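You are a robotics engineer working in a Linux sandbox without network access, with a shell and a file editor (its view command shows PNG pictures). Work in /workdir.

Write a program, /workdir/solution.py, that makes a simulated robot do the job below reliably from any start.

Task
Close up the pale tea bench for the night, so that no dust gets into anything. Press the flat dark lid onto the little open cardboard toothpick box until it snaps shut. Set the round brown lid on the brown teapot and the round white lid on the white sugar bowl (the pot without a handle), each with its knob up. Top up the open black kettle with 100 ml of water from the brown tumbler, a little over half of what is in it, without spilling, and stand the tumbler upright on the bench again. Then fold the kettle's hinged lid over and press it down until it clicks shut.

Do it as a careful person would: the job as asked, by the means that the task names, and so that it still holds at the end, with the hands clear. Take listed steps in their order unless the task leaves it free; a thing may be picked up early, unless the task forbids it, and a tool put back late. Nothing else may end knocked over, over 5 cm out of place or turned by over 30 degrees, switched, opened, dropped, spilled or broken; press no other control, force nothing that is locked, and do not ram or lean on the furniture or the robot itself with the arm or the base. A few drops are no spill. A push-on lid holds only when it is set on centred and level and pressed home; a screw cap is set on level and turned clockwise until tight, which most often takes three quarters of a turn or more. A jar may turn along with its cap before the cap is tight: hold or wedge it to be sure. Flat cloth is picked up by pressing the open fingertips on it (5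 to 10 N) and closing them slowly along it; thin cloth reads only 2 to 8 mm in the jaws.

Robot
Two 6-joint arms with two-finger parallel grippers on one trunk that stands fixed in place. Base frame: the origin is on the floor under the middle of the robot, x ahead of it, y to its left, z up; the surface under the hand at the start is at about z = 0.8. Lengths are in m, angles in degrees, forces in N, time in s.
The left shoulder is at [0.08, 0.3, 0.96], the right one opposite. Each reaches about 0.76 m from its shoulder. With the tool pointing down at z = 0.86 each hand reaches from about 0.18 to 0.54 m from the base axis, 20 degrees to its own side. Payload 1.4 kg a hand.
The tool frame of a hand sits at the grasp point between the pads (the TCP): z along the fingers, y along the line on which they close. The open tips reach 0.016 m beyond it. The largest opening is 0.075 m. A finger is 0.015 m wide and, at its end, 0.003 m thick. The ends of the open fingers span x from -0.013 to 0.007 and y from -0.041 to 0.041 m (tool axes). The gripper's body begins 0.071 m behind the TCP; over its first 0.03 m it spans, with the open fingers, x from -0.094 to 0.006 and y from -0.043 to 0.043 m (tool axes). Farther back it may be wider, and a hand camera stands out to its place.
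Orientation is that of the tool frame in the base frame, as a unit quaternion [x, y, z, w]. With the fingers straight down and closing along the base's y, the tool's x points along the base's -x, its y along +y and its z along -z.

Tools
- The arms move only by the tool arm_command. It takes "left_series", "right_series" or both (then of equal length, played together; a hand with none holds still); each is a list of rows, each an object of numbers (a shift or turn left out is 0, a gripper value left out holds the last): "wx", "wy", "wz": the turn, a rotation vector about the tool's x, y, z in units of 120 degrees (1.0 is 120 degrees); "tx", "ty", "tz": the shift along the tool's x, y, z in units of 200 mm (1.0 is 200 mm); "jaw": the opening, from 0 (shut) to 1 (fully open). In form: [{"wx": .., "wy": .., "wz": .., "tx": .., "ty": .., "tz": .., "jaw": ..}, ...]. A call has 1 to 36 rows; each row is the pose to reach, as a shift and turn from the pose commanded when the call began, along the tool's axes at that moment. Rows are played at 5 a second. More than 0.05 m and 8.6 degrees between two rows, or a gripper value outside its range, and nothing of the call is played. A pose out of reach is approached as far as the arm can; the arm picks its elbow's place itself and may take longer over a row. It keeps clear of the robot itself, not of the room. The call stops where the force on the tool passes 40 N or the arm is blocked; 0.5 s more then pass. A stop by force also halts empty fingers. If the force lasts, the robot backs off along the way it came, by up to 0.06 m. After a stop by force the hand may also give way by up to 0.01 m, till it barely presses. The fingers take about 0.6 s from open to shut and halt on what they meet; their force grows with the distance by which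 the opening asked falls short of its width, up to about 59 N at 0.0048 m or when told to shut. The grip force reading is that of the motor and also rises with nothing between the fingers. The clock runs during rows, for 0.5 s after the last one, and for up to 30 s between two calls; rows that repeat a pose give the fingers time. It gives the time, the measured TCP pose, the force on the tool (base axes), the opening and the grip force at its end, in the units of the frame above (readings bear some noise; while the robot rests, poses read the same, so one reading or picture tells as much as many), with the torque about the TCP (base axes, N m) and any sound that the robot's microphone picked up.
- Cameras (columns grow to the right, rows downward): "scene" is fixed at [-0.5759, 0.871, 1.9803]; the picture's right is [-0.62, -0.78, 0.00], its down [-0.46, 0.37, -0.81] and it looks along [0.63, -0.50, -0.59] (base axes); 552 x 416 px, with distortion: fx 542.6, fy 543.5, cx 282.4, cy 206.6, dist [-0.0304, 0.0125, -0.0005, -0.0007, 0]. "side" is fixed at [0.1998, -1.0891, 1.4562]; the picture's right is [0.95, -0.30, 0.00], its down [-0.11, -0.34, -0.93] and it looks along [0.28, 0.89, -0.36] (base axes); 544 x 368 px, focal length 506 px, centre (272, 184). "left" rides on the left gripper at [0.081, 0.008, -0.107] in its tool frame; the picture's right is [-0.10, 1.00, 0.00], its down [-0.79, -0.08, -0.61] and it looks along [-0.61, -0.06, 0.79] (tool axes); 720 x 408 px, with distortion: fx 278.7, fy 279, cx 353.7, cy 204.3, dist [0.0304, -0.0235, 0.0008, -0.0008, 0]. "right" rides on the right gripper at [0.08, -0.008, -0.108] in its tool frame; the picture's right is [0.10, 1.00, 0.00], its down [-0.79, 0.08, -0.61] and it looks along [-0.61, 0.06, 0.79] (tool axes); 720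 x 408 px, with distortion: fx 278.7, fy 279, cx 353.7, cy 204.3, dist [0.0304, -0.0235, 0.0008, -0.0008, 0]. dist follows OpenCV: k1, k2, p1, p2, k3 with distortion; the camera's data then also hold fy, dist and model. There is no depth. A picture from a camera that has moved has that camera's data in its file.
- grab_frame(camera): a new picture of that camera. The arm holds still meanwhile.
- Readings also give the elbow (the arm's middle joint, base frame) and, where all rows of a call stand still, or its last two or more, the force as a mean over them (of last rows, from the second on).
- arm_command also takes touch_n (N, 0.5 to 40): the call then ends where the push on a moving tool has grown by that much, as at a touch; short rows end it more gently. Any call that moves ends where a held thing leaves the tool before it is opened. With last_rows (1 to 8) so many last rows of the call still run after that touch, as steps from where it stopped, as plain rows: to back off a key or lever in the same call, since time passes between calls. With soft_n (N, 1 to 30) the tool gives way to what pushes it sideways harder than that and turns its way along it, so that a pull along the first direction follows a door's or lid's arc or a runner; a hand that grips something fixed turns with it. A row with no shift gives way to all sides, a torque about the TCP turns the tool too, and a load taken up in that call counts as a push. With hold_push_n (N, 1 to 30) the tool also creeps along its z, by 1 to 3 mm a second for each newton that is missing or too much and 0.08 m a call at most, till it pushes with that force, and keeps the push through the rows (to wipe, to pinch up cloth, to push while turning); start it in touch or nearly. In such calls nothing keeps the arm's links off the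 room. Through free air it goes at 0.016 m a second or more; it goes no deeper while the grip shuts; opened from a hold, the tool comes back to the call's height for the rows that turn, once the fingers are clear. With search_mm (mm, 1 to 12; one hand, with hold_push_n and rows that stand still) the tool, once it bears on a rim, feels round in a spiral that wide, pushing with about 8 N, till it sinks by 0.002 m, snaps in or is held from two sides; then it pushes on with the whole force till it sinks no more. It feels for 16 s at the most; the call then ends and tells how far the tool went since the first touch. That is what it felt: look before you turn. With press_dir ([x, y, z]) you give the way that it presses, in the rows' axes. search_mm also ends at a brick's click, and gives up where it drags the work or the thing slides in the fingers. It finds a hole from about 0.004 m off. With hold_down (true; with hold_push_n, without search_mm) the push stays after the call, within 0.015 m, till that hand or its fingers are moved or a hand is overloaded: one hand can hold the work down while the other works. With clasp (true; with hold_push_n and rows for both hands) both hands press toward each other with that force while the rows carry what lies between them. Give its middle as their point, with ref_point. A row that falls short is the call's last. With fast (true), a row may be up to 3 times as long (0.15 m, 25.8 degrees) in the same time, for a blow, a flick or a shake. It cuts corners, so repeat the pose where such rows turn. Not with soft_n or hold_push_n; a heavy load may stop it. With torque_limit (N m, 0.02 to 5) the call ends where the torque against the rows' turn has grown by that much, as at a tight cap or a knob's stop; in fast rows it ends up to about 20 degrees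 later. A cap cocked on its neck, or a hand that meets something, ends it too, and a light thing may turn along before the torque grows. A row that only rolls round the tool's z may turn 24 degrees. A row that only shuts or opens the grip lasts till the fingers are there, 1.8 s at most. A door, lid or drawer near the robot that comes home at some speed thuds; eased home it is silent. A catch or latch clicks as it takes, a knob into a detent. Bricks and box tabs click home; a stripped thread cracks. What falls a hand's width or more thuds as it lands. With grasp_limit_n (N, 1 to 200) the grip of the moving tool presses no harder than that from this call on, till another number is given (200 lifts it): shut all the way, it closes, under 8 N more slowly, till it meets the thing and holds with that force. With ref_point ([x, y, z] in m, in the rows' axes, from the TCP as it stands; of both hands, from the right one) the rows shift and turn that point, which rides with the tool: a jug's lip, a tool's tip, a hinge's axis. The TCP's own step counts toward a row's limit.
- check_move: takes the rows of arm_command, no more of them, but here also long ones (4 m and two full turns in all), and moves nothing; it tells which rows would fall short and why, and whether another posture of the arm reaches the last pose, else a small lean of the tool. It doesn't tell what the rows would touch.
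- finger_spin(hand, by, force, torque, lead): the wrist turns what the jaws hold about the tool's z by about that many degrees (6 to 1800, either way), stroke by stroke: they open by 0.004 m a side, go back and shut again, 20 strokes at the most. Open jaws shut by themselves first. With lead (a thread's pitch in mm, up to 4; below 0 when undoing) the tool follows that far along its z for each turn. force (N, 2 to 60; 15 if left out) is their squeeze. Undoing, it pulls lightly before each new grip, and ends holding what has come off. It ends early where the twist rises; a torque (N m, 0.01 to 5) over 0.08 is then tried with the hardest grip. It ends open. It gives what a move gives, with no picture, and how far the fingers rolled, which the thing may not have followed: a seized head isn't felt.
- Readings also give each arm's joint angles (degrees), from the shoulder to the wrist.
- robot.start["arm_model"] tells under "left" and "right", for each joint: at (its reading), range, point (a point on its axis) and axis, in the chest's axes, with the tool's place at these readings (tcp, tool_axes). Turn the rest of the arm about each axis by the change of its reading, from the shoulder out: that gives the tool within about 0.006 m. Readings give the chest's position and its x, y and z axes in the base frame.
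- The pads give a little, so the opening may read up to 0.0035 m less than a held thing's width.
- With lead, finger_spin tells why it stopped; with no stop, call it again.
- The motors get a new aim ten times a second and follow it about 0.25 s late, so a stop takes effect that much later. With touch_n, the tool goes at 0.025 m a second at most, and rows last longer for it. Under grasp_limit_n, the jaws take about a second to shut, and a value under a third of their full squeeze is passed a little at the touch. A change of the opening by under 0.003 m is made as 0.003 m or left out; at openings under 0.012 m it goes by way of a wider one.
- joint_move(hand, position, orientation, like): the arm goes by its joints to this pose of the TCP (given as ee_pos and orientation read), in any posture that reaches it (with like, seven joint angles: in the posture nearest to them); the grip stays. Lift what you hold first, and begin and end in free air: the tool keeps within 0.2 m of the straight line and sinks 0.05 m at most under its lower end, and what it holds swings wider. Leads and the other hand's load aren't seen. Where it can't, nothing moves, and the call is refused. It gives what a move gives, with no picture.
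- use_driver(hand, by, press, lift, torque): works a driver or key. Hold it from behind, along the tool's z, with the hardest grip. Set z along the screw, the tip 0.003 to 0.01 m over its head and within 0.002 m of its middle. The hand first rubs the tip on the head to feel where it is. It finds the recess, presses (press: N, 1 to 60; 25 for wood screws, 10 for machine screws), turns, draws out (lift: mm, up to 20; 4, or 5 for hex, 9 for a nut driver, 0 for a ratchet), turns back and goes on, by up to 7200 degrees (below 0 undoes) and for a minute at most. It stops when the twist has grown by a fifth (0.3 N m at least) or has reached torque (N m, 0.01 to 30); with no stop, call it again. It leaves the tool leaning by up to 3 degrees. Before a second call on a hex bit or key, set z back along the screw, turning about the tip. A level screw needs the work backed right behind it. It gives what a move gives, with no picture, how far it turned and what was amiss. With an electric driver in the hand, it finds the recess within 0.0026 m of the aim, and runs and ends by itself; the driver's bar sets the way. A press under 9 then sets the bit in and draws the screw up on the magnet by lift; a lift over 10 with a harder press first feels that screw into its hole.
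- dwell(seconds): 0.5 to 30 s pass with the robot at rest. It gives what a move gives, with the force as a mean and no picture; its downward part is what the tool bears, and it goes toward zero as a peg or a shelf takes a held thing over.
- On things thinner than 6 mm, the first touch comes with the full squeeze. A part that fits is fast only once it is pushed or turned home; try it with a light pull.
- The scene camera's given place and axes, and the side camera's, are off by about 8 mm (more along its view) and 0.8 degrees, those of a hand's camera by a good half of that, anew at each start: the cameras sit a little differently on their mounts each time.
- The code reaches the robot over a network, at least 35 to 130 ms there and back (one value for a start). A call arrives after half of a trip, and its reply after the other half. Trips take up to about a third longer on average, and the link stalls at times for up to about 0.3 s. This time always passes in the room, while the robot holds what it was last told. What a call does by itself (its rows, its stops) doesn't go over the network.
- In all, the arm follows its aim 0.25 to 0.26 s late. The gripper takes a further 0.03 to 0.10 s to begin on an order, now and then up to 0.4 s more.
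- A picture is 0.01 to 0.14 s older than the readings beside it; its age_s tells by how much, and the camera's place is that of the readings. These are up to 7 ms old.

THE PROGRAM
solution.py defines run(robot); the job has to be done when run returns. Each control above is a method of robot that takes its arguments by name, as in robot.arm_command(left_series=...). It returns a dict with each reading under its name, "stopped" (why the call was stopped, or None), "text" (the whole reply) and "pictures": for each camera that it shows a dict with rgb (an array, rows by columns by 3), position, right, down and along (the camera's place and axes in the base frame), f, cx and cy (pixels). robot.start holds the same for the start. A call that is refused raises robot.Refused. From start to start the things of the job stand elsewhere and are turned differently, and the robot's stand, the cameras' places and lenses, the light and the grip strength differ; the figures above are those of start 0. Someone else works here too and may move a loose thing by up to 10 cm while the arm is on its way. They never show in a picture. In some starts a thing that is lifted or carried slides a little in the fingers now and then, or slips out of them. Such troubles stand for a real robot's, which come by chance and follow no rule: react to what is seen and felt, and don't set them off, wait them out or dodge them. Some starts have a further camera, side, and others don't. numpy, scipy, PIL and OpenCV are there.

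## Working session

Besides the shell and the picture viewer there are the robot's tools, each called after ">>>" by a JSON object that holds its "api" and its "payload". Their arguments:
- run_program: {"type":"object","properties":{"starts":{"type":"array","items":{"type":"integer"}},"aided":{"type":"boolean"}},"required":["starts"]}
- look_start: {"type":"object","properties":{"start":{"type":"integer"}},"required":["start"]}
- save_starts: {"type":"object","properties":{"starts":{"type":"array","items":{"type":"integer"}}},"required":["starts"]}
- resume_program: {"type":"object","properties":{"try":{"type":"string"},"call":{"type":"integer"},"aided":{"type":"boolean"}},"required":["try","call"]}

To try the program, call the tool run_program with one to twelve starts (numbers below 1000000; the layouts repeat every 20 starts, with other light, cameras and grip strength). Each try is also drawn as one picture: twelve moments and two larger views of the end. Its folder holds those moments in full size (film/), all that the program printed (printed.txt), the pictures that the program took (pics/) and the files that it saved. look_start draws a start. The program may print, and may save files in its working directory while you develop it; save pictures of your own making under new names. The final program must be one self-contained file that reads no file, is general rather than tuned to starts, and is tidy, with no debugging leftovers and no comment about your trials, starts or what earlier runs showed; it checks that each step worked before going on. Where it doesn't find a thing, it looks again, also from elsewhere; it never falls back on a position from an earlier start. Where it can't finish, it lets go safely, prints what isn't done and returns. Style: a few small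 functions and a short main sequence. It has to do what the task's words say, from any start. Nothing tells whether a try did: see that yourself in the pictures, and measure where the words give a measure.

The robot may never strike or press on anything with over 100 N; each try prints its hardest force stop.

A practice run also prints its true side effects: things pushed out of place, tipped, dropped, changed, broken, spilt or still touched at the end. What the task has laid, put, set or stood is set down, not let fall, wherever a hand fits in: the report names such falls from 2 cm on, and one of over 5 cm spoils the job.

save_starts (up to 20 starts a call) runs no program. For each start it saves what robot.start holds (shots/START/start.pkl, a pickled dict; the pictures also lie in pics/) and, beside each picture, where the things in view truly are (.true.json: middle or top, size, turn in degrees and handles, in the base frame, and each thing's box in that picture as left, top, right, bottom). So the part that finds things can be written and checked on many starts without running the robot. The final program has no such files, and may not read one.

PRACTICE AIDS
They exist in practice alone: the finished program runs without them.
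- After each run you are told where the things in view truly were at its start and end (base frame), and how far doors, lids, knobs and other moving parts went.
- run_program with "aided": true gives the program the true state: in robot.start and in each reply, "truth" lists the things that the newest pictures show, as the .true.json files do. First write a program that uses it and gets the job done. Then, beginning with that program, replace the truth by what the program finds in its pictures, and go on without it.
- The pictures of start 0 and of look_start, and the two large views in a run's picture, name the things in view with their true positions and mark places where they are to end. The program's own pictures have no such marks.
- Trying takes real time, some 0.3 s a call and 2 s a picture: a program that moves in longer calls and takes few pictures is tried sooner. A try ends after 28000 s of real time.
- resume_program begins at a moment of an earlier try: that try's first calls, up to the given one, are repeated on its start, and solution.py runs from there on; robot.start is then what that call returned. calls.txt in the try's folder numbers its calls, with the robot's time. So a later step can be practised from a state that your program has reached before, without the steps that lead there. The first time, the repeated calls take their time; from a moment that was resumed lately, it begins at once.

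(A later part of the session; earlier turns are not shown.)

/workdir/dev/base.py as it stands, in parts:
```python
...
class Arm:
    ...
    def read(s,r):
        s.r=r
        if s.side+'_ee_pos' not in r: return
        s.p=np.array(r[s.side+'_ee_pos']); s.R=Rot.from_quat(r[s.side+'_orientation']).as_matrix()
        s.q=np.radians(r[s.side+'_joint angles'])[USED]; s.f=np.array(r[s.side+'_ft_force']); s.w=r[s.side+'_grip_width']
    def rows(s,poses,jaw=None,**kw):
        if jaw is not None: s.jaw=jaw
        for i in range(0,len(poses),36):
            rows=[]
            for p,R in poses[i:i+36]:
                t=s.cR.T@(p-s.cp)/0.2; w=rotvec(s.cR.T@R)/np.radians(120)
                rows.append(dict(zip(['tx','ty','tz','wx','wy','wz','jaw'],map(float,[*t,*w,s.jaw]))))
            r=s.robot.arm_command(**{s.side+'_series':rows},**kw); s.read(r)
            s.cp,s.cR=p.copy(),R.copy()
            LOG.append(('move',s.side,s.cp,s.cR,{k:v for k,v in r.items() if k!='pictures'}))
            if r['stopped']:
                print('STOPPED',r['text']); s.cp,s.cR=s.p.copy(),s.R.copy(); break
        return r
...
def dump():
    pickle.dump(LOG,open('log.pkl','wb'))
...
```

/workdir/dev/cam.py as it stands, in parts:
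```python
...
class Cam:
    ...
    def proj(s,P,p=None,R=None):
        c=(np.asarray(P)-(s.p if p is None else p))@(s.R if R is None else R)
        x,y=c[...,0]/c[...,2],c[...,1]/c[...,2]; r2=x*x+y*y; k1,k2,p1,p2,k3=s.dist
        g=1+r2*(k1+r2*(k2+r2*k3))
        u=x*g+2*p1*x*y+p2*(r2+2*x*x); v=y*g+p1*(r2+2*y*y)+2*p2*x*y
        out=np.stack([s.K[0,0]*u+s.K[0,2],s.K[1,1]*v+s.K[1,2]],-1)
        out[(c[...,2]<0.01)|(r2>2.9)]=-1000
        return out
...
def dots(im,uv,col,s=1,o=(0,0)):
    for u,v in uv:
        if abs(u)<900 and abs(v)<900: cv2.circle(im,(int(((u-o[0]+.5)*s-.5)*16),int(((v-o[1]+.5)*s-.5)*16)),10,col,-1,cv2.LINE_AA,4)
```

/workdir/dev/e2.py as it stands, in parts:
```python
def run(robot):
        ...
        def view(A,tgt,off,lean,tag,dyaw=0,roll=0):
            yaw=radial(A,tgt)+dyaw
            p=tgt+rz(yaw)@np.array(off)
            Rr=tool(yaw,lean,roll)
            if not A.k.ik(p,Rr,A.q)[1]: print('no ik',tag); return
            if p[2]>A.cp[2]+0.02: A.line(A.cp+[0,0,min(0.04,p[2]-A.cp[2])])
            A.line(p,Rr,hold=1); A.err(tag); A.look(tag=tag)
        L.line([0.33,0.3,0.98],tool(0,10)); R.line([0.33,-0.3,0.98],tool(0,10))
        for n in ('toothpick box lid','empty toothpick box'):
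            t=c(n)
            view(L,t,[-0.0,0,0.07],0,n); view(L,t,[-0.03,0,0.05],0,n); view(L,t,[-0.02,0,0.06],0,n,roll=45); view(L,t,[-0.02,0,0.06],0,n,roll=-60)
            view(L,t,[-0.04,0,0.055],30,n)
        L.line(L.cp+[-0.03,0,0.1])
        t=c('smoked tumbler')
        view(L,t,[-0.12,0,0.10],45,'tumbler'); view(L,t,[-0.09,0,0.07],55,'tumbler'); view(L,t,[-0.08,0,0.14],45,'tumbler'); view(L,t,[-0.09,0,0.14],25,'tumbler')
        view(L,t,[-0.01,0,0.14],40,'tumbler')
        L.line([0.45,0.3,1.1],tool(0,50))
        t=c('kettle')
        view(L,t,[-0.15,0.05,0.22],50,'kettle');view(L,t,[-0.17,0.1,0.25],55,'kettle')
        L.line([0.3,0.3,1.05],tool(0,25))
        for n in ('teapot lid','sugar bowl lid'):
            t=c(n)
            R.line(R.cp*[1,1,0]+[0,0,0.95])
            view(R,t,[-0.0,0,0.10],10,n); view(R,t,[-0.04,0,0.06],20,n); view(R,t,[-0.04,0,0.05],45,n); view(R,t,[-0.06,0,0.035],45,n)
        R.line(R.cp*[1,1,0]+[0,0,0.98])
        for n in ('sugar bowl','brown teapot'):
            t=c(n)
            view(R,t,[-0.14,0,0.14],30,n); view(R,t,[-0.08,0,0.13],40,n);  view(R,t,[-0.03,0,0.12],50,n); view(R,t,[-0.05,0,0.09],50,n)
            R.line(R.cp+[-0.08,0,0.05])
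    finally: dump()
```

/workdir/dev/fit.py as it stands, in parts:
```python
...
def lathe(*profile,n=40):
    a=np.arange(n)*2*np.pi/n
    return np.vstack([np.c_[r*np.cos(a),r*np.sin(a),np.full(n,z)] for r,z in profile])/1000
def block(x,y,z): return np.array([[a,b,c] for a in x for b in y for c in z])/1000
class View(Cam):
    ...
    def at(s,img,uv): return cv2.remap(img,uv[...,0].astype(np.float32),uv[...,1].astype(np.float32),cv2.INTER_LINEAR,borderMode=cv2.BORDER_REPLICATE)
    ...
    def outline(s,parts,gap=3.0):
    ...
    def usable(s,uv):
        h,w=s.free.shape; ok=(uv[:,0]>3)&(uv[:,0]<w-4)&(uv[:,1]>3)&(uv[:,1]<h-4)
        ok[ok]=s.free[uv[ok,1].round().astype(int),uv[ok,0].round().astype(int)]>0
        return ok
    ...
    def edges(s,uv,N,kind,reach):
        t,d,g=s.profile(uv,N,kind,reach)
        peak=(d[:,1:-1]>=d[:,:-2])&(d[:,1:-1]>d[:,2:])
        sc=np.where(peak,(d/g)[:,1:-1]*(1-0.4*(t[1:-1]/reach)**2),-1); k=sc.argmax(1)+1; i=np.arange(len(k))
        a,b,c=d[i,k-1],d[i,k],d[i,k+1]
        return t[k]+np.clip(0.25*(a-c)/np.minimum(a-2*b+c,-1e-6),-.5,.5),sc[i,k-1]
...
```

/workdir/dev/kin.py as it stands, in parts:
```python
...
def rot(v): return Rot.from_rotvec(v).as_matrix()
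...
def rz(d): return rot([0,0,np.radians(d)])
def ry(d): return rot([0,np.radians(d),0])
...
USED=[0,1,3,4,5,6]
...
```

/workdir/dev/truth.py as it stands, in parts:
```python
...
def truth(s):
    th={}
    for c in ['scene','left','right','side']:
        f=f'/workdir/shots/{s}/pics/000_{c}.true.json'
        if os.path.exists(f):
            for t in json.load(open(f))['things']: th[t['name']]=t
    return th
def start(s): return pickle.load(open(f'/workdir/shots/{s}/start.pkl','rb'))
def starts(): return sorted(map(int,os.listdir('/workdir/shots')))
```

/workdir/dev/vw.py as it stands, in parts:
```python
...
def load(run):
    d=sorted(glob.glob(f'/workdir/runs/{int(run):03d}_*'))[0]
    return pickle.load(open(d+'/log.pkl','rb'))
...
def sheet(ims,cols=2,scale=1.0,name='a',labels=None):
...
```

View /workdir/view/a.png

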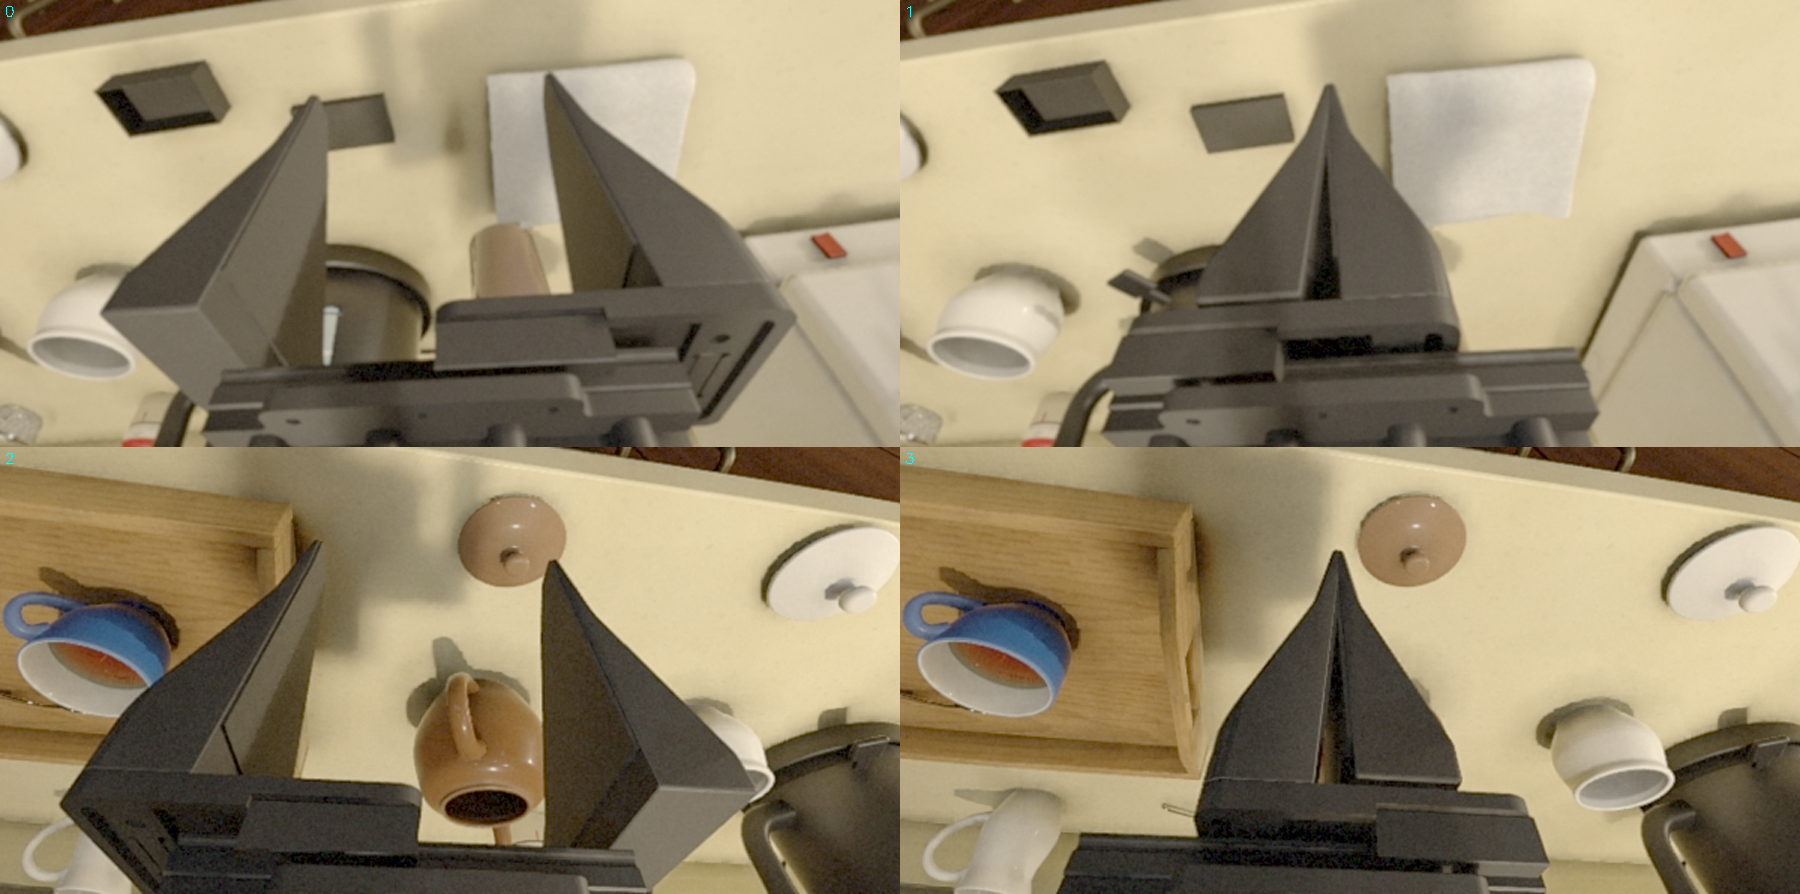

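View /workdir/view/b.png

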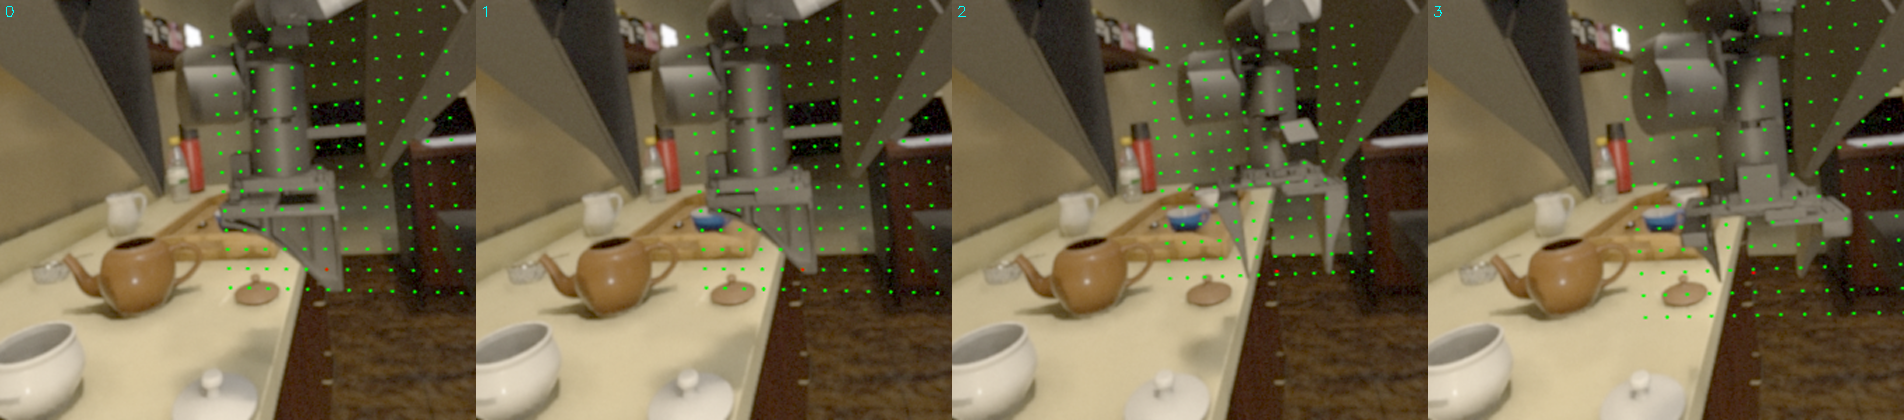

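```bash
cd /workdir/dev; cat > fing.py <<'E'
from fit import *; from vw import *; from truth import *
from scipy.optimize import least_squares
def finger(par,w,sg):
    x0,xt,t0,zm,xm,tm,im,zb,xb,tb,ib,xk,zk,tk,x1=par
    sec=lambda z,xa,xb_,i,t:[[xa,i,z],[xa,t,z],[xb_,i*0.5,z],[xb_,i*0.5+1,z]]
    S=[sec(16,x0,xt,0,t0),sec(zm,x0,xm,im,tm),sec(zk,(x0+x1)/2,xk,(im+ib)/2,tk),sec(zb,x1,xb,ib,tb)]
    return [(np.array(a+b)+[0,w*500,0])*[1,sg,1]/1000 for a,b in zip(S,S[1:])]
par=np.array([6,-3,2,-8,-18,6,1,-55,-65,23,3,-45,-38,19,6.])
data=[]
for s in starts():
    st=start(s)
    for side in('left','right'):
        v=View(st['pictures'][side]); p=np.array(st[side+'_ee_pos']); R=Rot.from_quat(st[side+'_orientation']).as_matrix()
        data.append([v,(v.p-p)@R,R.T@v.R,st[side+'_grip_width'],(s,side)])
L=load(4)
for k,e in enumerate(L):
    if e[0]=='pic' and e[2].startswith('jaw') and e[2]!='jaw0.0':
        r=L[k-1][4]; side=e[1]; v=View(e[3]['pictures'][side]); p=np.array(r[side+'_ee_pos']); R=Rot.from_quat(r[side+'_orientation']).as_matrix()
        data.append([v,(v.p-p)@R,R.T@v.R,r[side+'_grip_width'],(17,side)])
print(np.array([d[1] for d in data if d[4][1]=='left']).mean(0),np.array([d[1] for d in data if d[4][1]=='left']).std(0))
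keys=sorted({d[4] for d in data}); M={k:np.zeros(6) for k in keys}
def setpose(d,m): d[0].p=d[1]+m[:3]/1000; d[0].R=rot(np.radians(m[3:]))@d[2]
def match(d,par,reach):
    v=d[0]; parts=finger(par,d[3],1)+finger(par,d[3],-1); X,N=v.outline(parts)
    k=X[:,2]>(par[7]+3)/1000; k&=~((np.abs(X[:,1])<d[3]/2+.004)&(X[:,2]<-0.035)); X,N=X[k],N[k]
    uv=v.proj(X); k=v.usable(uv); X,N,uv=X[k],N[k],uv[k]
    t,sc=v.edges(uv,N,'dark',reach); k=sc>0.25
    return X[k],N[k],(uv+N*t[:,None])[k]
def coarse(d):
    v=d[0]; best=(-1,)
    for dx in np.arange(-12,12.1,1.5):
        for dy in np.arange(-12,12.1,1.5):
            m=np.r_[dx*.79,dy,dx*.61,0,0,0]; setpose(d,m)
            if dx==-12 and dy==-12: X,N=v.outline(finger(par,d[3],1)+finger(par,d[3],-1),4); k=X[:,2]>-.04; X,N=X[k],N[k]
            uv=v.proj(X); a,b=v.at(v.g,(uv+3*N)[None]),v.at(v.g,(uv-3*N)[None]); sc=np.clip((a-b)/(a+b+10),-.2,.4).mean()
            if sc>best[0]: best=(sc,m)
    return best[1]
def fitmount(d,m,reach):
    setpose(d,m); X,N,q=match(d,par,reach)
    def res(m): setpose(d,m); return np.r_[((d[0].proj(X)-q)*N).sum(1)/2,m[:3]/5,m[3:]/.5]
    return least_squares(res,m,loss='soft_l1',f_scale=.5).x
for d in data[:38]:
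    m=coarse(d)
    for reach in(8,5): m=fitmount(d,m,reach)
    M[d[4]]=m
def dist(d,par,q):
    v=d[0]; X,N=v.outline(finger(par,d[3],1)+finger(par,d[3],-1),2); uv=v.proj(X)
    i=((q[:,None]-uv[None])**2).sum(2).argmin(1); return ((uv[i]-q)*N[i]).sum(1)
for it in range(7):
    reach=[8,6,5,4,3,3,3][it]; H=np.zeros((15+6*len(keys),)*2); g=np.zeros(len(H)); E=[]
    for d in data:
        m=M[d[4]]; setpose(d,m); X,N,q=match(d,par,reach); r=dist(d,par,q); J=np.zeros((len(r),len(H))); o=15+6*keys.index(d[4]); E+=list(np.abs(r))
        for j in range(15): J[:,j]=(dist(d,par+0.3*np.eye(15)[j],q)-r)/0.3
        r0=((d[0].proj(X)-q)*N).sum(1)
        for j in range(6): setpose(d,m+.05*np.eye(6)[j]); J[:,o+j]=(((d[0].proj(X)-q)*N).sum(1)-r0)/.05
        w=1/(1+(r/(reach/5))**2)/4; H+=J.T@(J*w[:,None]); g+=J.T@(r*w)
    pr=np.r_[np.full(15,1/4.),np.tile([1/9.]*3+[4]*3,len(keys))]; x=np.r_[np.zeros(15),np.concatenate([M[k] for k in keys])]
    dx=-np.linalg.solve(H+np.diag(pr),g+pr*x); par=par+dx[:15]
    for i,k in enumerate(keys): M[k]=M[k]+dx[15+6*i:21+6*i]
    print(it,np.median(E).round(3),par.round(1))
for side in('left','right'):
    A=np.array([M[k] for k in keys if k[1]==side]); print(side,A.mean(0).round(2),A.std(0).round(2))
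pickle.dump((par,M),open('fing.pkl','wb'))
ims=[]
for d in data[2:6]+data[-2:]:
    setpose(d,M[d[4]]); v=d[0]; im=(255*(v.rgb/255.)**.6).astype(np.uint8); im=cv2.resize(im[130:360,90:630],None,fx=1.6,fy=1.6)
    dots(im,v.proj(v.outline(finger(par,d[3],1)+finger(par,d[3],-1),5)[0]),(0,255,0),1.6,(90,130)); ims.append(im)
sheet(ims,2,1)
E
time python3 fing.py
```

```text
[ 0.07984307  0.00800178 -0.10818665] [0.00045272 0.00036344 0.00020296]
0 0.994 [  5.8  -1.3   3.   -7.7 -20.4   6.7   0.3 -55.2 -65.   24.2   3.4 -44.9
 -38.2  18.4   6.5]
1 0.462 [  5.7  -1.1   3.4  -7.6 -21.2   6.9   0.1 -55.6 -65.5  24.9   3.9 -44.7
 -38.1  18.4   7. ]
2 0.297 [  5.7  -1.4   3.5  -7.5 -21.5   7.    0.1 -56.  -65.7  25.    4.2 -44.8
 -38.   18.4   7.2]
3 0.256 [  5.7  -1.6   3.6  -7.5 -21.6   7.    0.1 -56.  -65.8  25.1   4.5 -44.9
 -37.8  18.4   7.3]
4 0.238 [  5.8  -1.8   3.6  -7.5 -21.7   7.1   0.1 -56.  -65.9  25.    4.7 -44.9
 -37.7  18.3   7.5]
5 0.227 [  5.8  -2.    3.7  -7.6 -21.7   7.1   0.1 -56.  -65.9  25.    4.8 -45.
 -37.5  18.3   7.6]
6 0.221 [  5.9  -2.1   3.7  -7.6 -21.9   7.1   0.2 -56.  -66.   25.    5.  -45.1
 -37.4  18.3   7.7]
left [-0.08  0.12  1.26  0.03  0.03  0.05] [3.51 2.69 3.33 0.2  0.15 0.22]
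right [ 0.91 -1.04 -0.22 -0.06 -0.01  0.01] [4.53 3.04 3.25 0.25 0.15 0.22]
real	0m22.152s
user	0m39.653s
sys	0m0.427s
```

View /workdir/view/a.png

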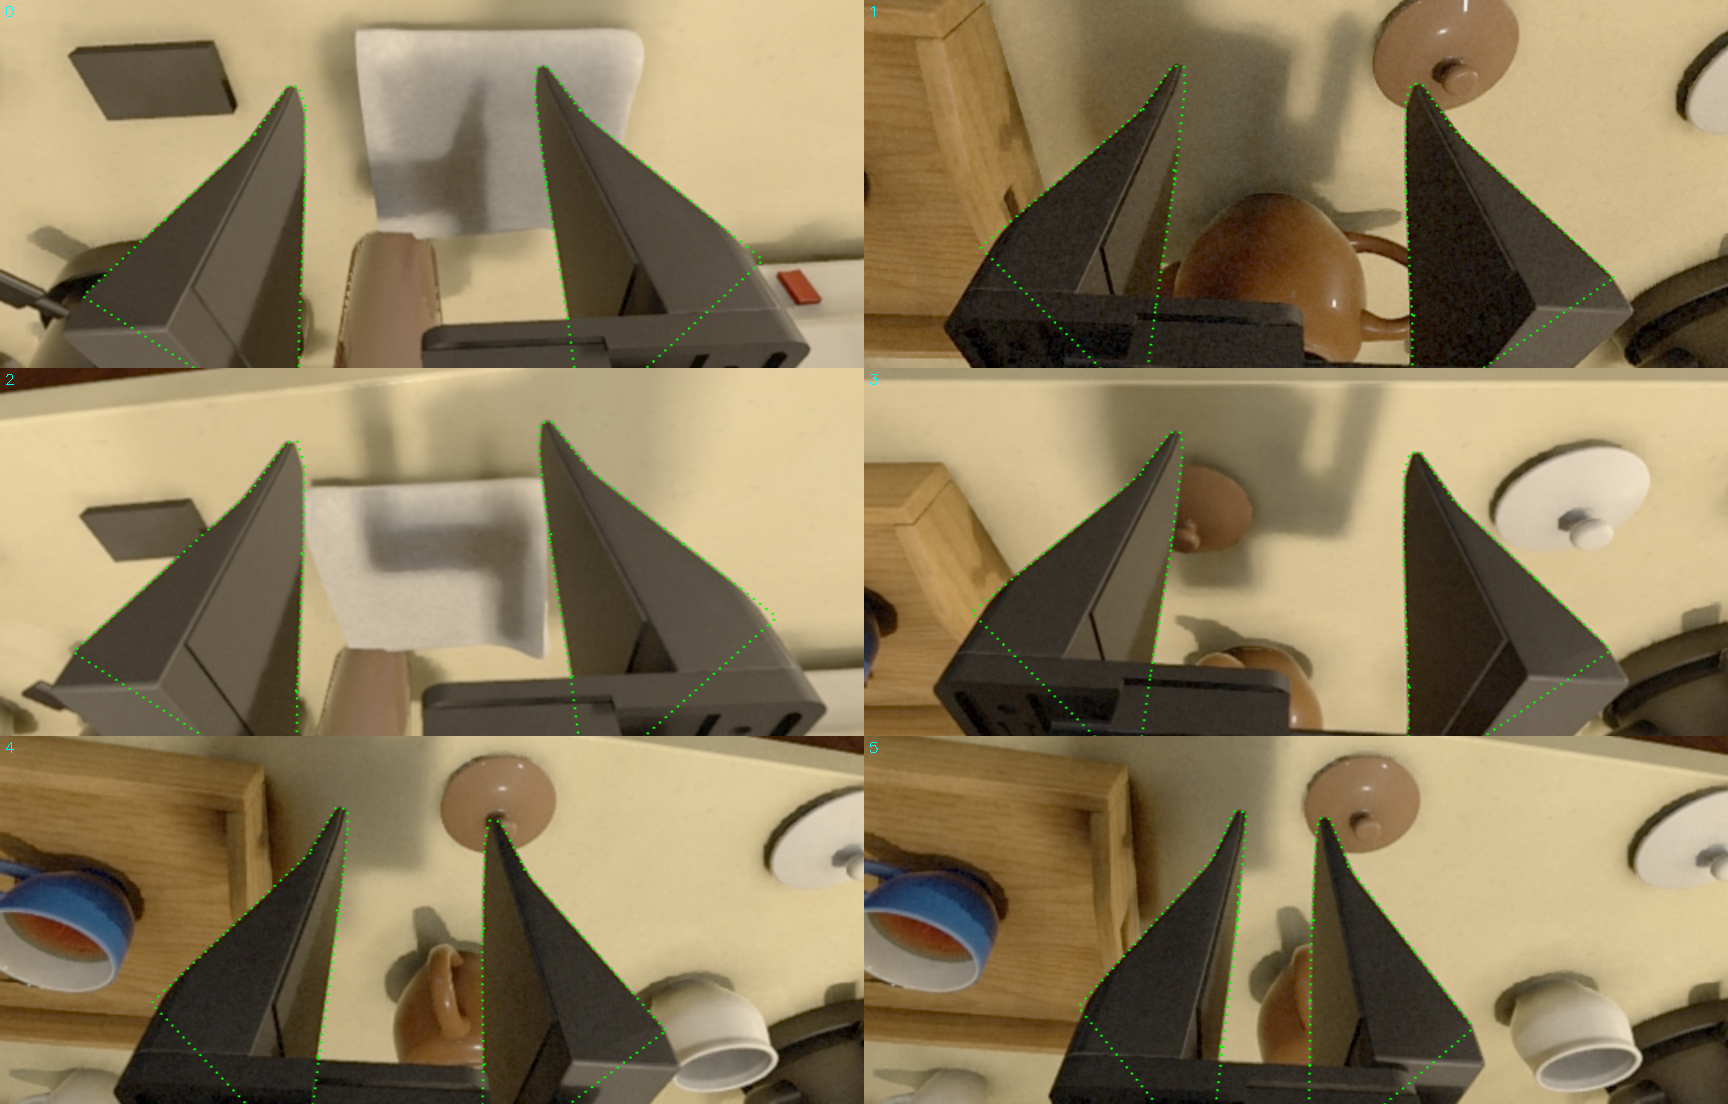

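```bash
cd /workdir/dev; cat > model.py <<'E'
from fit import *
from scipy.optimize import least_squares
FINGER=[(16,5.9,-2.1,0,3.7),(-7.6,5.9,-21.9,0.2,7.1),(-37.4,6.8,-45.1,2.6,18.3),(-56,7.7,-66,5,25)]
def fingers(w):
    S=[[[a,i,z],[a,t,z],[b,i/2,z],[b,i/2+1,z]] for z,a,b,i,t in FINGER]
    return [(np.array(a+b)+[0,w*500,0])*[1,sg,1]/1000 for sg in(1,-1) for a,b in zip(S,S[1:])]
def palm(w): return [block((9,-94),(-w*500-27,w*500+27),(-56,-68)),block((8,-94),(-50,50),(-66,-95))]
def fit_mount(v,p,R,w):
    p0,R0=(v.p-p)@R,R.T@v.R; keep=v.p,v.R; v.p,v.R=p0,R0
    X,N=v.outline(fingers(w)); k=(X[:,2]>-.05)&~((np.abs(X[:,1])<w/2+.004)&(X[:,2]<-0.035)); X,N=X[k],N[k]
    def sc(m):
        uv=v.proj(X,p0+m/1000); a,b=v.at(v.g,(uv+3*N)[None]),v.at(v.g,(uv-3*N)[None]); return np.clip((a-b)/(a+b+10),-.2,.4).mean()
    g=np.arange(-12,12.1,1.5); m=np.r_[max((R0@[a,b,c] for a in g for b in g for c in(-5,0,5)),key=sc),0,0,0]
    pose=lambda m:(p0+m[:3]/1000,rot(np.radians(m[3:]))@R0)
    for reach in(8,5,3):
        uv=v.proj(X,*pose(m)); t,s=v.edges(uv,N,'dark',reach); k=s>.25; q=uv+N*t[:,None]
        m=least_squares(lambda m:np.r_[((v.proj(X,*pose(m))-q)*N).sum(1)[k]/1.5,m[:3]/4,m[3:]/.3],m,loss='cauchy',f_scale=reach/8).x
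    v.p,v.R=keep; return pose(m)
def paint(v,parts,grow=0):
    m=np.zeros(v.g.shape,np.uint8)
    for P in parts:
        X,N=v.outline([P],8); uv=v.proj(X); uv=(uv+grow*N)[uv[:,0]>-999]
        if len(uv)>2: cv2.fillPoly(m,[uv.round().astype(np.int32)],1)
    return m
def tube(pts,r,n=8):
    pts=np.array(pts,float); r=np.broadcast_to(r,len(pts)); ball=np.array([[np.cos(a)*np.cos(b),np.sin(a)*np.cos(b),np.sin(b)] for a in np.arange(n)*2*np.pi/n for b in(-1.57,-.78,0,.78,1.57)])
    return [np.vstack([a+ra*ball,b+rb*ball])/1000 for a,b,ra,rb in zip(pts,pts[1:],r,r[1:])]
def prof(r,z): return lathe(*zip(r,z))
SH={
 'empty toothpick box':('dark',[30,17.5,20],lambda a:([block((-a[0],a[0]),(-a[1],a[1]),(0,a[2]))],[])),
 'toothpick box lid':('dark',[31,18.5,8],lambda a:([block((-a[0],a[0]),(-a[1],a[1]),(0,a[2]))],[])),
 'teapot lid':('red',[34.5,7,15.5,20,3.5,7.5,28,32],lambda a:([lathe((a[0],a[1]),(a[0],a[1]+1.5),(22,a[2]),(6,a[3])),lathe((a[4],19),(a[4],25)),lathe((4,a[6]-4),(a[5],a[6]-1),(a[5],a[6]+1),(4.5,a[7]))],[])),
 'sugar bowl lid':('white',[39,7,15.5,20,5.5,9.7,31,36],lambda a:([lathe((a[0],a[1]),(a[0],a[1]+2),(24,a[2]),(8,a[3])),lathe((a[4],19),(a[4],28)),lathe((6,a[6]-5),(a[5],a[6]-1.5),(a[5],a[6]+1.5),(6,a[7]))],[])),
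 'sugar bowl':('white',[28,35,42,44.5,43.5,40.5,37.5,39,65],lambda a:([prof(a[:7],[0,11,24,34,42,51,58]),lathe((a[7],a[8]-5),(a[7],a[8]-1.5),(a[7]-1.5,a[8]))],[])),
 'brown teapot':('red',[35,47,54,56,54,48,36,34.5,94],lambda a:([prof(a[:7],[0,13,30,46,62,78,90])+[.003,0,0],lathe((a[7],90),(a[7],a[8]))+[.003,0,0]],tube([(-45,0,35),(-70,0,45),(-85,0,72),(-96,0,85)],[17,14,9,7])+tube([(50,0,75),(75,0,84),(94,0,72),(95,0,50),(75,0,30),(52,0,25)],7))),
 'smoked tumbler':('red',[27,33,130],lambda a:([lathe((a[0],0),(a[1],a[2]))],[])),
 'kettle base':('dark',[85,85,23,76,60,212],lambda a:([lathe((a[0],0),(a[1],a[2])),lathe((a[3],20),(a[4],a[5]))],tube([(60,0,195),(110,0,195),(128,0,170),(128,0,85),(110,0,58),(70,0,58)],15)+tube([(-50,0,180),(-76,0,208)],[18,7])+tube([(36,-63,38),(60,-104,40)],14)+[lathe((60,-8),(60,22))@ry(82).T+[.053,0,.272]])),
}
E
cat > ba.py <<'E'
from model import *; from vw import *; from truth import *
import os
def gather(runs,with_starts=True):
    D=[]; mounts={}
    def add(s,side,pic,r,tag,prev=None):
        v=View(pic); p=np.array(r[side+'_ee_pos']); R=Rot.from_quat(r[side+'_orientation']).as_matrix(); w=r[side+'_grip_width']
        if (s,side) not in mounts:
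            st=start(s); mounts[s,side]=fit_mount(View(st['pictures'][side]),np.array(st[side+'_ee_pos']),Rot.from_quat(st[side+'_orientation']).as_matrix(),st[side+'_grip_width'])
        mp,mR=mounts[s,side]; v.p,v.R=mp,mR; v.free=1-paint(v,fingers(w)+palm(w),4)
        D.append(dict(v=v,s=s,side=side,p=p,R=R,m=(mp,mR),q=np.array(r[side+'_joint angles'])[USED],f=r[side+'_ft_force'],mom=r[side+'_moment'],tag=tag,e=np.zeros(6),prev=prev))
    if with_starts:
        for s in starts():
            st=start(s)
            for side in('left','right'): add(s,side,st['pictures'][side],st,'start')
    for run in runs:
        L=load(run); s=int(glob.glob(f'/workdir/runs/{run:03d}_*')[0].split('start')[1]); last=None
        for e in L:
            if e[0]=='move': last=e
            if e[0]=='pic' and e[1] in('left','right') and last: add(s,e[1],e[3]['pictures'][e[1]],last[4],f'{run}:{e[2]}',last)
    return D
def setpose(d,e):
    R=rot(np.radians(e[3:]))@d['R']; d['v'].p=d['p']+e[:3]/1000+R@d['m'][0]; d['v'].R=R@d['m'][1]
PAR={n:np.array(v[1],float) for n,v in SH.items()}
if os.path.exists('par.pkl'): PAR.update(pickle.load(open('par.pkl','rb')))
TR={s:truth(s) for s in starts()}
def placed(s,n,par=None):
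    t=TR[s][n]; a,b=SH[n][2](PAR[n] if par is None else par); f=lambda P:P@rz(t['yaw']).T+[*t['centre'][:2],.8]
    return [f(P) for P in a],[f(P) for P in b]
def samples(d):
    v=d['v']; s=d['s']; O={n:placed(s,n) for n in SH if n in TR[s]}; O={n:o for n,o in O.items() if (np.array(TR[s][n]['centre'])-v.p)@v.R[:,2]>0.06}
    M={n:paint(v,o[0]+o[1],4) for n,o in O.items()}; out={}
    for n,o in O.items():
        X,N=v.outline(o[0]); 
        if not len(X): continue
        uv=v.proj(X); k=v.usable(uv); X,N,uv=X[k],N[k],uv[k]; occ=sum(M[m] for m in M if m!=n)+paint(v,o[1],4)
        k=occ[uv[:,1].round().astype(int),uv[:,0].round().astype(int)]==0
        if n in('kettle base','brown teapot','sugar bowl','smoked tumbler'): k&=X[:,2]>0.808
        if k.sum()>8: out[n]=(X[k],N[k])
    return out
def match(d,reach):
    v=d['v']; out={}
    for n,(X,N) in samples(d).items():
        uv=v.proj(X); t,sc=v.edges(uv,N,SH[n][0],reach); k=sc>0.15
        if k.sum()>5: out[n]=(X[k],N[k],(uv+N*t[:,None])[k])
    return out
def coarse(d):
    setpose(d,np.zeros(6)); v=d['v']; S=samples(d)
    if not S: return np.zeros(6)
    def sc(e):
        setpose(d,e); tot=0
        for n,(X,N) in S.items():
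            uv=v.proj(X[::2]); f=v.feat[SH[n][0]]; a,b=(uv-3*N[::2])[None],(uv+3*N[::2])[None]
            tot+=np.clip((v.at(f,a)-v.at(f,b))/(v.at(v.g,a)+v.at(v.g,b)+20),-.1,.25).sum()
        return tot
    rng=np.random.default_rng(0); sig=np.array([4,4,4,2,2,2.]); C=rng.normal(size=(400,6))*sig
    for it in range(5):
        s=np.array([sc(e) for e in C]); B=C[np.argsort(-s)[:12]]; C=np.vstack([B,B[rng.integers(0,12,140)]+rng.normal(size=(140,6))*sig*.35*.65**it])
    return B[0]
def refine(d,reach):
    setpose(d,d['e']); m=match(d,reach); d['m_']=m; d['cov']=np.eye(6)*99
    if not m: return
    X,N,q=[np.vstack([a[i] for a in m.values()]) for i in range(3)]
    def res(e): setpose(d,e); return np.r_[((d['v'].proj(X)-q)*N).sum(1),e[:3]/15,e[3:]/8]
    r=least_squares(res,d['e'],loss='cauchy',f_scale=reach/6); d['e']=r.x; d['cov']=np.linalg.inv(r.jac.T@r.jac+1e-6*np.eye(6))*2; d['rms']=np.median(np.abs(r.fun)); setpose(d,r.x)
def shape_step(D):
    for n in SH:
        par=PAR[n]; H=np.zeros((len(par),)*2); g=np.zeros(len(par)); E=[]
        for d in D:
            if n not in d['m_'] or len(d['m_'])<3: continue
            v=d['v']; q=d['m_'][n][2]
            def dist(par):
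                X,N=v.outline(placed(d['s'],n,par)[0],1.5); uv=v.proj(X); i=((q[:,None]-uv[None])**2).sum(2).argmin(1); return ((uv[i]-q)*N[i]).sum(1)
            r=dist(par); J=np.array([(dist(par+.3*e)-r)/.3 for e in np.eye(len(par))]).T; w=1/(1+(r/.8)**2); H+=J.T@(J*w[:,None]); g+=J.T@(r*w); E+=list(abs(r))
        if 'tooth' not in n: PAR[n]=par-np.linalg.solve(H+10*np.eye(len(par)),g)
        print(n,np.median(E).round(2),(par-np.linalg.solve(H+10*np.eye(len(par)),g)).round(1))
def show(d):
    v=d['v']; im=(255*(v.rgb/255.)**.7).astype(np.uint8); im[v.free==0]//=2
    for n in SH:
        if n in TR[d['s']]: a,b=placed(d['s'],n); dots(im,v.proj(v.outline(a+b,5)[0]),(0,255,0))
    return im
if __name__=='__main__':
    D=gather([2,3,4])
    for d in D:
        d['e']=coarse(d)
        for reach in(8,5): refine(d,reach)
    for it in range(4):
        shape_step(D)
        for d in D: refine(d,4)
    pickle.dump(PAR,open('par.pkl','wb'))
    pickle.dump([{k:v for k,v in d.items() if k not in('v',)} for d in D],open('ba.pkl','wb'))
    sheet([show(D[i]) for i in(41,44,59,61,64,70)],2,1.2)
E
time python3 ba.py | tail -8
```

```text
empty toothpick box 0.27 [29.9 17.4 19.8]
toothpick box lid 0.13 [31.1 18.5  8. ]
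teapot lid 0.26 [34.1  6.4 14.4 19.4  4.1  7.9 28.4 32.4]
sugar bowl lid 0.27 [38.7  7.7 15.4 19.5  5.3  9.3 31.5 35.9]
sugar bowl 0.27 [27.9 35.4 42.7 44.3 43.  40.  37.8 38.9 65.5]
brown teapot 0.51 [35.  44.9 52.7 55.9 53.9 48.6 36.8 34.4 93.8]
smoked tumbler 0.34 [ 28.2  32.5 130.3]
kettle base 0.96 [ 85.   87.5  22.6  77.5  59.7 211.3]
real	1m50.453s
user	1m49.739s
sys	0m0.927s
```

View /workdir/view/a.png

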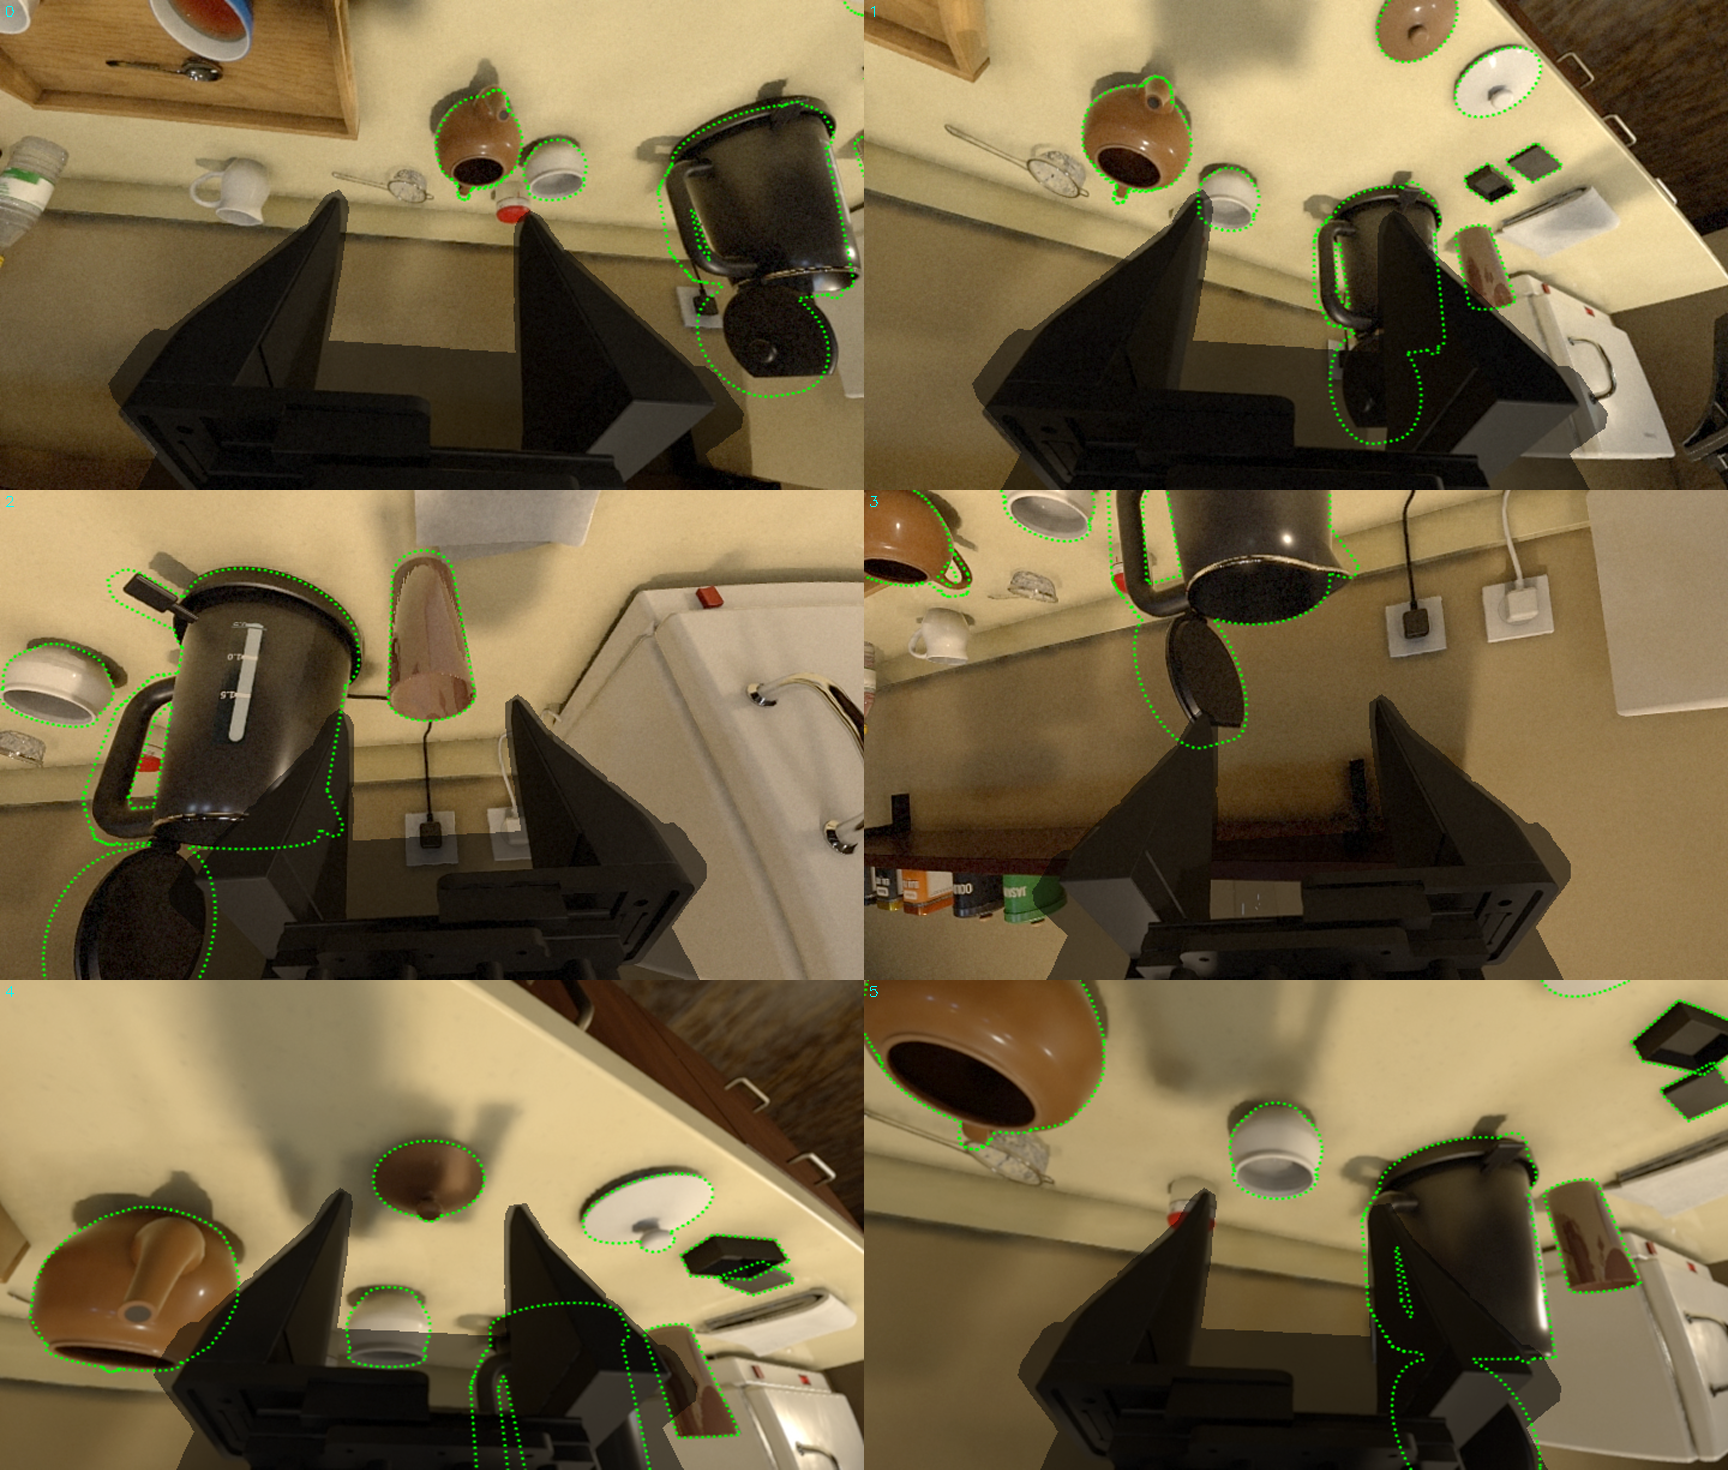

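```bash
cd /workdir/dev; python3 - <<'E'
import pickle,numpy as np
np.set_printoptions(linewidth=200,suppress=True,precision=1,floatmode='fixed',sign=' ')
D=pickle.load(open('ba.pkl','rb'))
for d in D:
    sd=np.sqrt(np.diag(d['cov']))
    if sd[3:].max()<0.35 and (d['tag']=='start' or d['s']!=17): print(f"{d['s']:2d} {d['side'][0]} {d['tag'][:9]:9s}",d['e'][:3],d['e'][3:],'sd %.1f %.2f'%(sd[:3].max(),sd[3:].max()),'rms %.2f'%d['rms'],d['q'].astype(int) if d['tag']!='start' else '')
E
```

```text
 0 l start     [ 2.5  1.0 -0.9] [-2.8  3.9  4.1] sd 1.0 0.21 rms 0.20 
 2 l start     [ 1.0  0.6  0.3] [ 1.5 -0.7  3.2] sd 1.2 0.22 rms 0.15 
 2 r start     [ 1.8  0.6 -1.3] [ 1.2 -1.0  0.5] sd 0.9 0.31 rms 0.33 
 3 l start     [ 0.2  1.0  2.0] [-1.4  1.3 -1.2] sd 2.4 0.25 rms 0.16 
 4 l start     [ 1.1  0.8 -0.1] [-1.4 -2.1 -1.7] sd 0.7 0.33 rms 0.14 
 5 l start     [ 0.2  1.3  3.4] [ 1.8 -1.2  2.3] sd 1.3 0.33 rms 0.27 
 5 r start     [ 1.1  0.9  0.0] [-1.2  2.7  1.1] sd 1.2 0.34 rms 0.24 
 6 l start     [ 0.8 -0.3  0.8] [ 1.1 -0.5 -0.2] sd 0.9 0.32 rms 0.24 
 7 l start     [ 1.6  0.2 -0.6] [-0.5 -2.2 -1.0] sd 1.3 0.25 rms 0.10 
 7 r start     [ 0.8  0.8 -0.7] [-1.0  0.8  3.3] sd 1.0 0.26 rms 0.28 
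 9 l start     [-0.7  0.8  2.7] [ 1.0  1.1 -2.0] sd 1.6 0.33 rms 0.10 
12 l start     [ 1.0 -1.0  0.2] [-0.0 -1.7 -1.2] sd 0.4 0.15 rms 0.16 
13 l start     [ 1.0  1.4  0.3] [-0.5  2.7 -0.5] sd 0.7 0.20 rms 0.17 
15 l start     [ 0.7 -0.6  1.0] [ 0.6 -1.2  1.4] sd 1.0 0.21 rms 0.19 
16 r start     [ 0.6 -0.2 -0.8] [-0.2  0.3  1.2] sd 1.1 0.30 rms 0.31 
17 l start     [ 0.0  0.3  2.4] [ 2.6  0.2 -1.5] sd 1.0 0.23 rms 0.32 
17 r start     [ 1.3  0.9 -1.0] [ 0.4 -1.6  3.2] sd 0.9 0.34 rms 0.27 
18 l start     [ 1.4 -1.0  0.0] [ 2.7 -3.4 -1.7] sd 0.8 0.34 rms 0.16 
18 r start     [-3.4 -3.4  7.7] [-0.6 -0.5  3.6] sd 1.2 0.30 rms 0.17 
19 l start     [ 0.7 -1.4  0.2] [-0.1 -0.9  4.6] sd 0.7 0.17 rms 0.23 
 0 l 2:a       [-0.4 -0.5 -2.7] [-3.2  3.6  3.8] sd 1.0 0.17 rms 0.18 [   0    0  102   66   90    0]
 0 l 2:c       [-1.6  8.5 -7.4] [-1.2  5.0  2.8] sd 1.1 0.24 rms 0.30 [ 26   3  78  72  90   0]
 0 l 2:d       [-1.3 -0.9 -7.2] [-3.8  3.5  2.8] sd 0.9 0.17 rms 0.29 [  0 -17 104  69  90   0]
 0 r 2:c       [-0.4 -2.0 -8.2] [-1.4  2.8 -0.9] sd 1.3 0.25 rms 0.30 [ 26   4  78  72  90   0]
 0 r 2:d       [-0.6  3.9 -7.0] [ 0.5  2.7 -0.8] sd 1.3 0.21 rms 0.36 [  0 -17 104  69  90   0]
 6 l 3:toothpi [ 2.2  0.9 -0.9] [ 0.9 -0.5 -0.2] sd 0.3 0.12 rms 0.21 [  9  48  60  71  90   0]
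 6 l 3:toothpi [ 1.3  0.7 -1.1] [ 1.1 -0.7 -0.2] sd 0.4 0.25 rms 0.19 [  9  42  76  61  90   0]
 6 l 3:toothpi [ 0.4  0.9  0.4] [ 1.0 -0.6  0.3] sd 0.4 0.14 rms 0.27 [   9   15  118   16   90    0]
 6 l 3:empty t [ 1.9  0.7 -1.0] [ 1.2 -0.9 -0.1] sd 0.5 0.33 rms 0.23 [ 21  50  55  74  90   0]
 6 l 3:empty t [-0.2 -0.7 -1.2] [ 1.5 -0.6 -0.3] sd 0.4 0.27 rms 0.19 [ 16  41  75  64  90  54]
 6 l 3:empty t [ 1.1  1.7 -0.4] [ 1.0 -0.7  0.1] sd 0.2 0.13 rms 0.23 [  21   15  116   18   90    0]
 6 l 3:tumbler [ 2.8  0.1 -3.9] [ 0.4 -1.8 -1.0] sd 0.9 0.33 rms 0.32 [-3 41 47 51 90  0]
 6 r 3:teapot  [ 0.7 -5.7 -1.4] [ 1.3  1.9  1.8] sd 0.3 0.13 rms 0.30 [ 20  50  44  73  89   0]
 6 r 3:teapot  [ 0.4 -5.0 -3.2] [ 0.9  2.0  2.3] sd 0.3 0.11 rms 0.28 [ 20  31  89  40  90   0]
 6 r 3:teapot  [ 1.7 -4.8 -4.9] [-0.6  1.6  2.8] sd 0.3 0.12 rms 0.43 [ 20  16 123  -3  90   0]
 6 r 3:teapot  [ 1.4 -3.8 -5.2] [-0.6  1.3  3.0] sd 0.4 0.18 rms 0.51 [ 20  14 129  -8  90   0]
 6 r 3:sugar b [ 2.8 -7.8 -2.8] [ 0.0  2.4  2.2] sd 0.4 0.14 rms 0.21 [ 38  36  78  43  90   0]
 6 r 3:sugar b [ 2.4 -7.1 -6.8] [-1.3  1.5  2.9] sd 0.3 0.10 rms 0.40 [ 38  22 114  -1  90   0]
 6 r 3:sugar b [ 2.8 -7.1 -5.8] [-1.3  1.7  2.8] sd 0.4 0.12 rms 0.45 [ 38  20 121  -6  90   0]
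 6 r 3:sugar b [-0.4 -4.2 -3.2] [ 0.4  1.7  2.7] sd 0.8 0.17 rms 0.33 [ 19  47  41  60  89   0]
 6 r 3:sugar b [-0.2 -6.1 -7.4] [-0.1  1.3  2.9] sd 0.6 0.23 rms 0.29 [ 19  53  37  49  89   0]
 6 r 3:sugar b [-0.1 -8.0 -7.9] [-0.8  1.4  2.6] sd 1.0 0.28 rms 0.27 [ 19  57  36  35  89   0]
 6 r 3:sugar b [ 1.3 -6.2 -9.1] [-0.5  1.3  2.7] sd 0.4 0.28 rms 0.26 [ 19  50  58  22  89   0]
 6 r 3:brown t [-0.2 -0.3 -3.5] [ 1.1  1.6  2.5] sd 0.9 0.23 rms 0.41 [  2  22  79  48  90   0]
```

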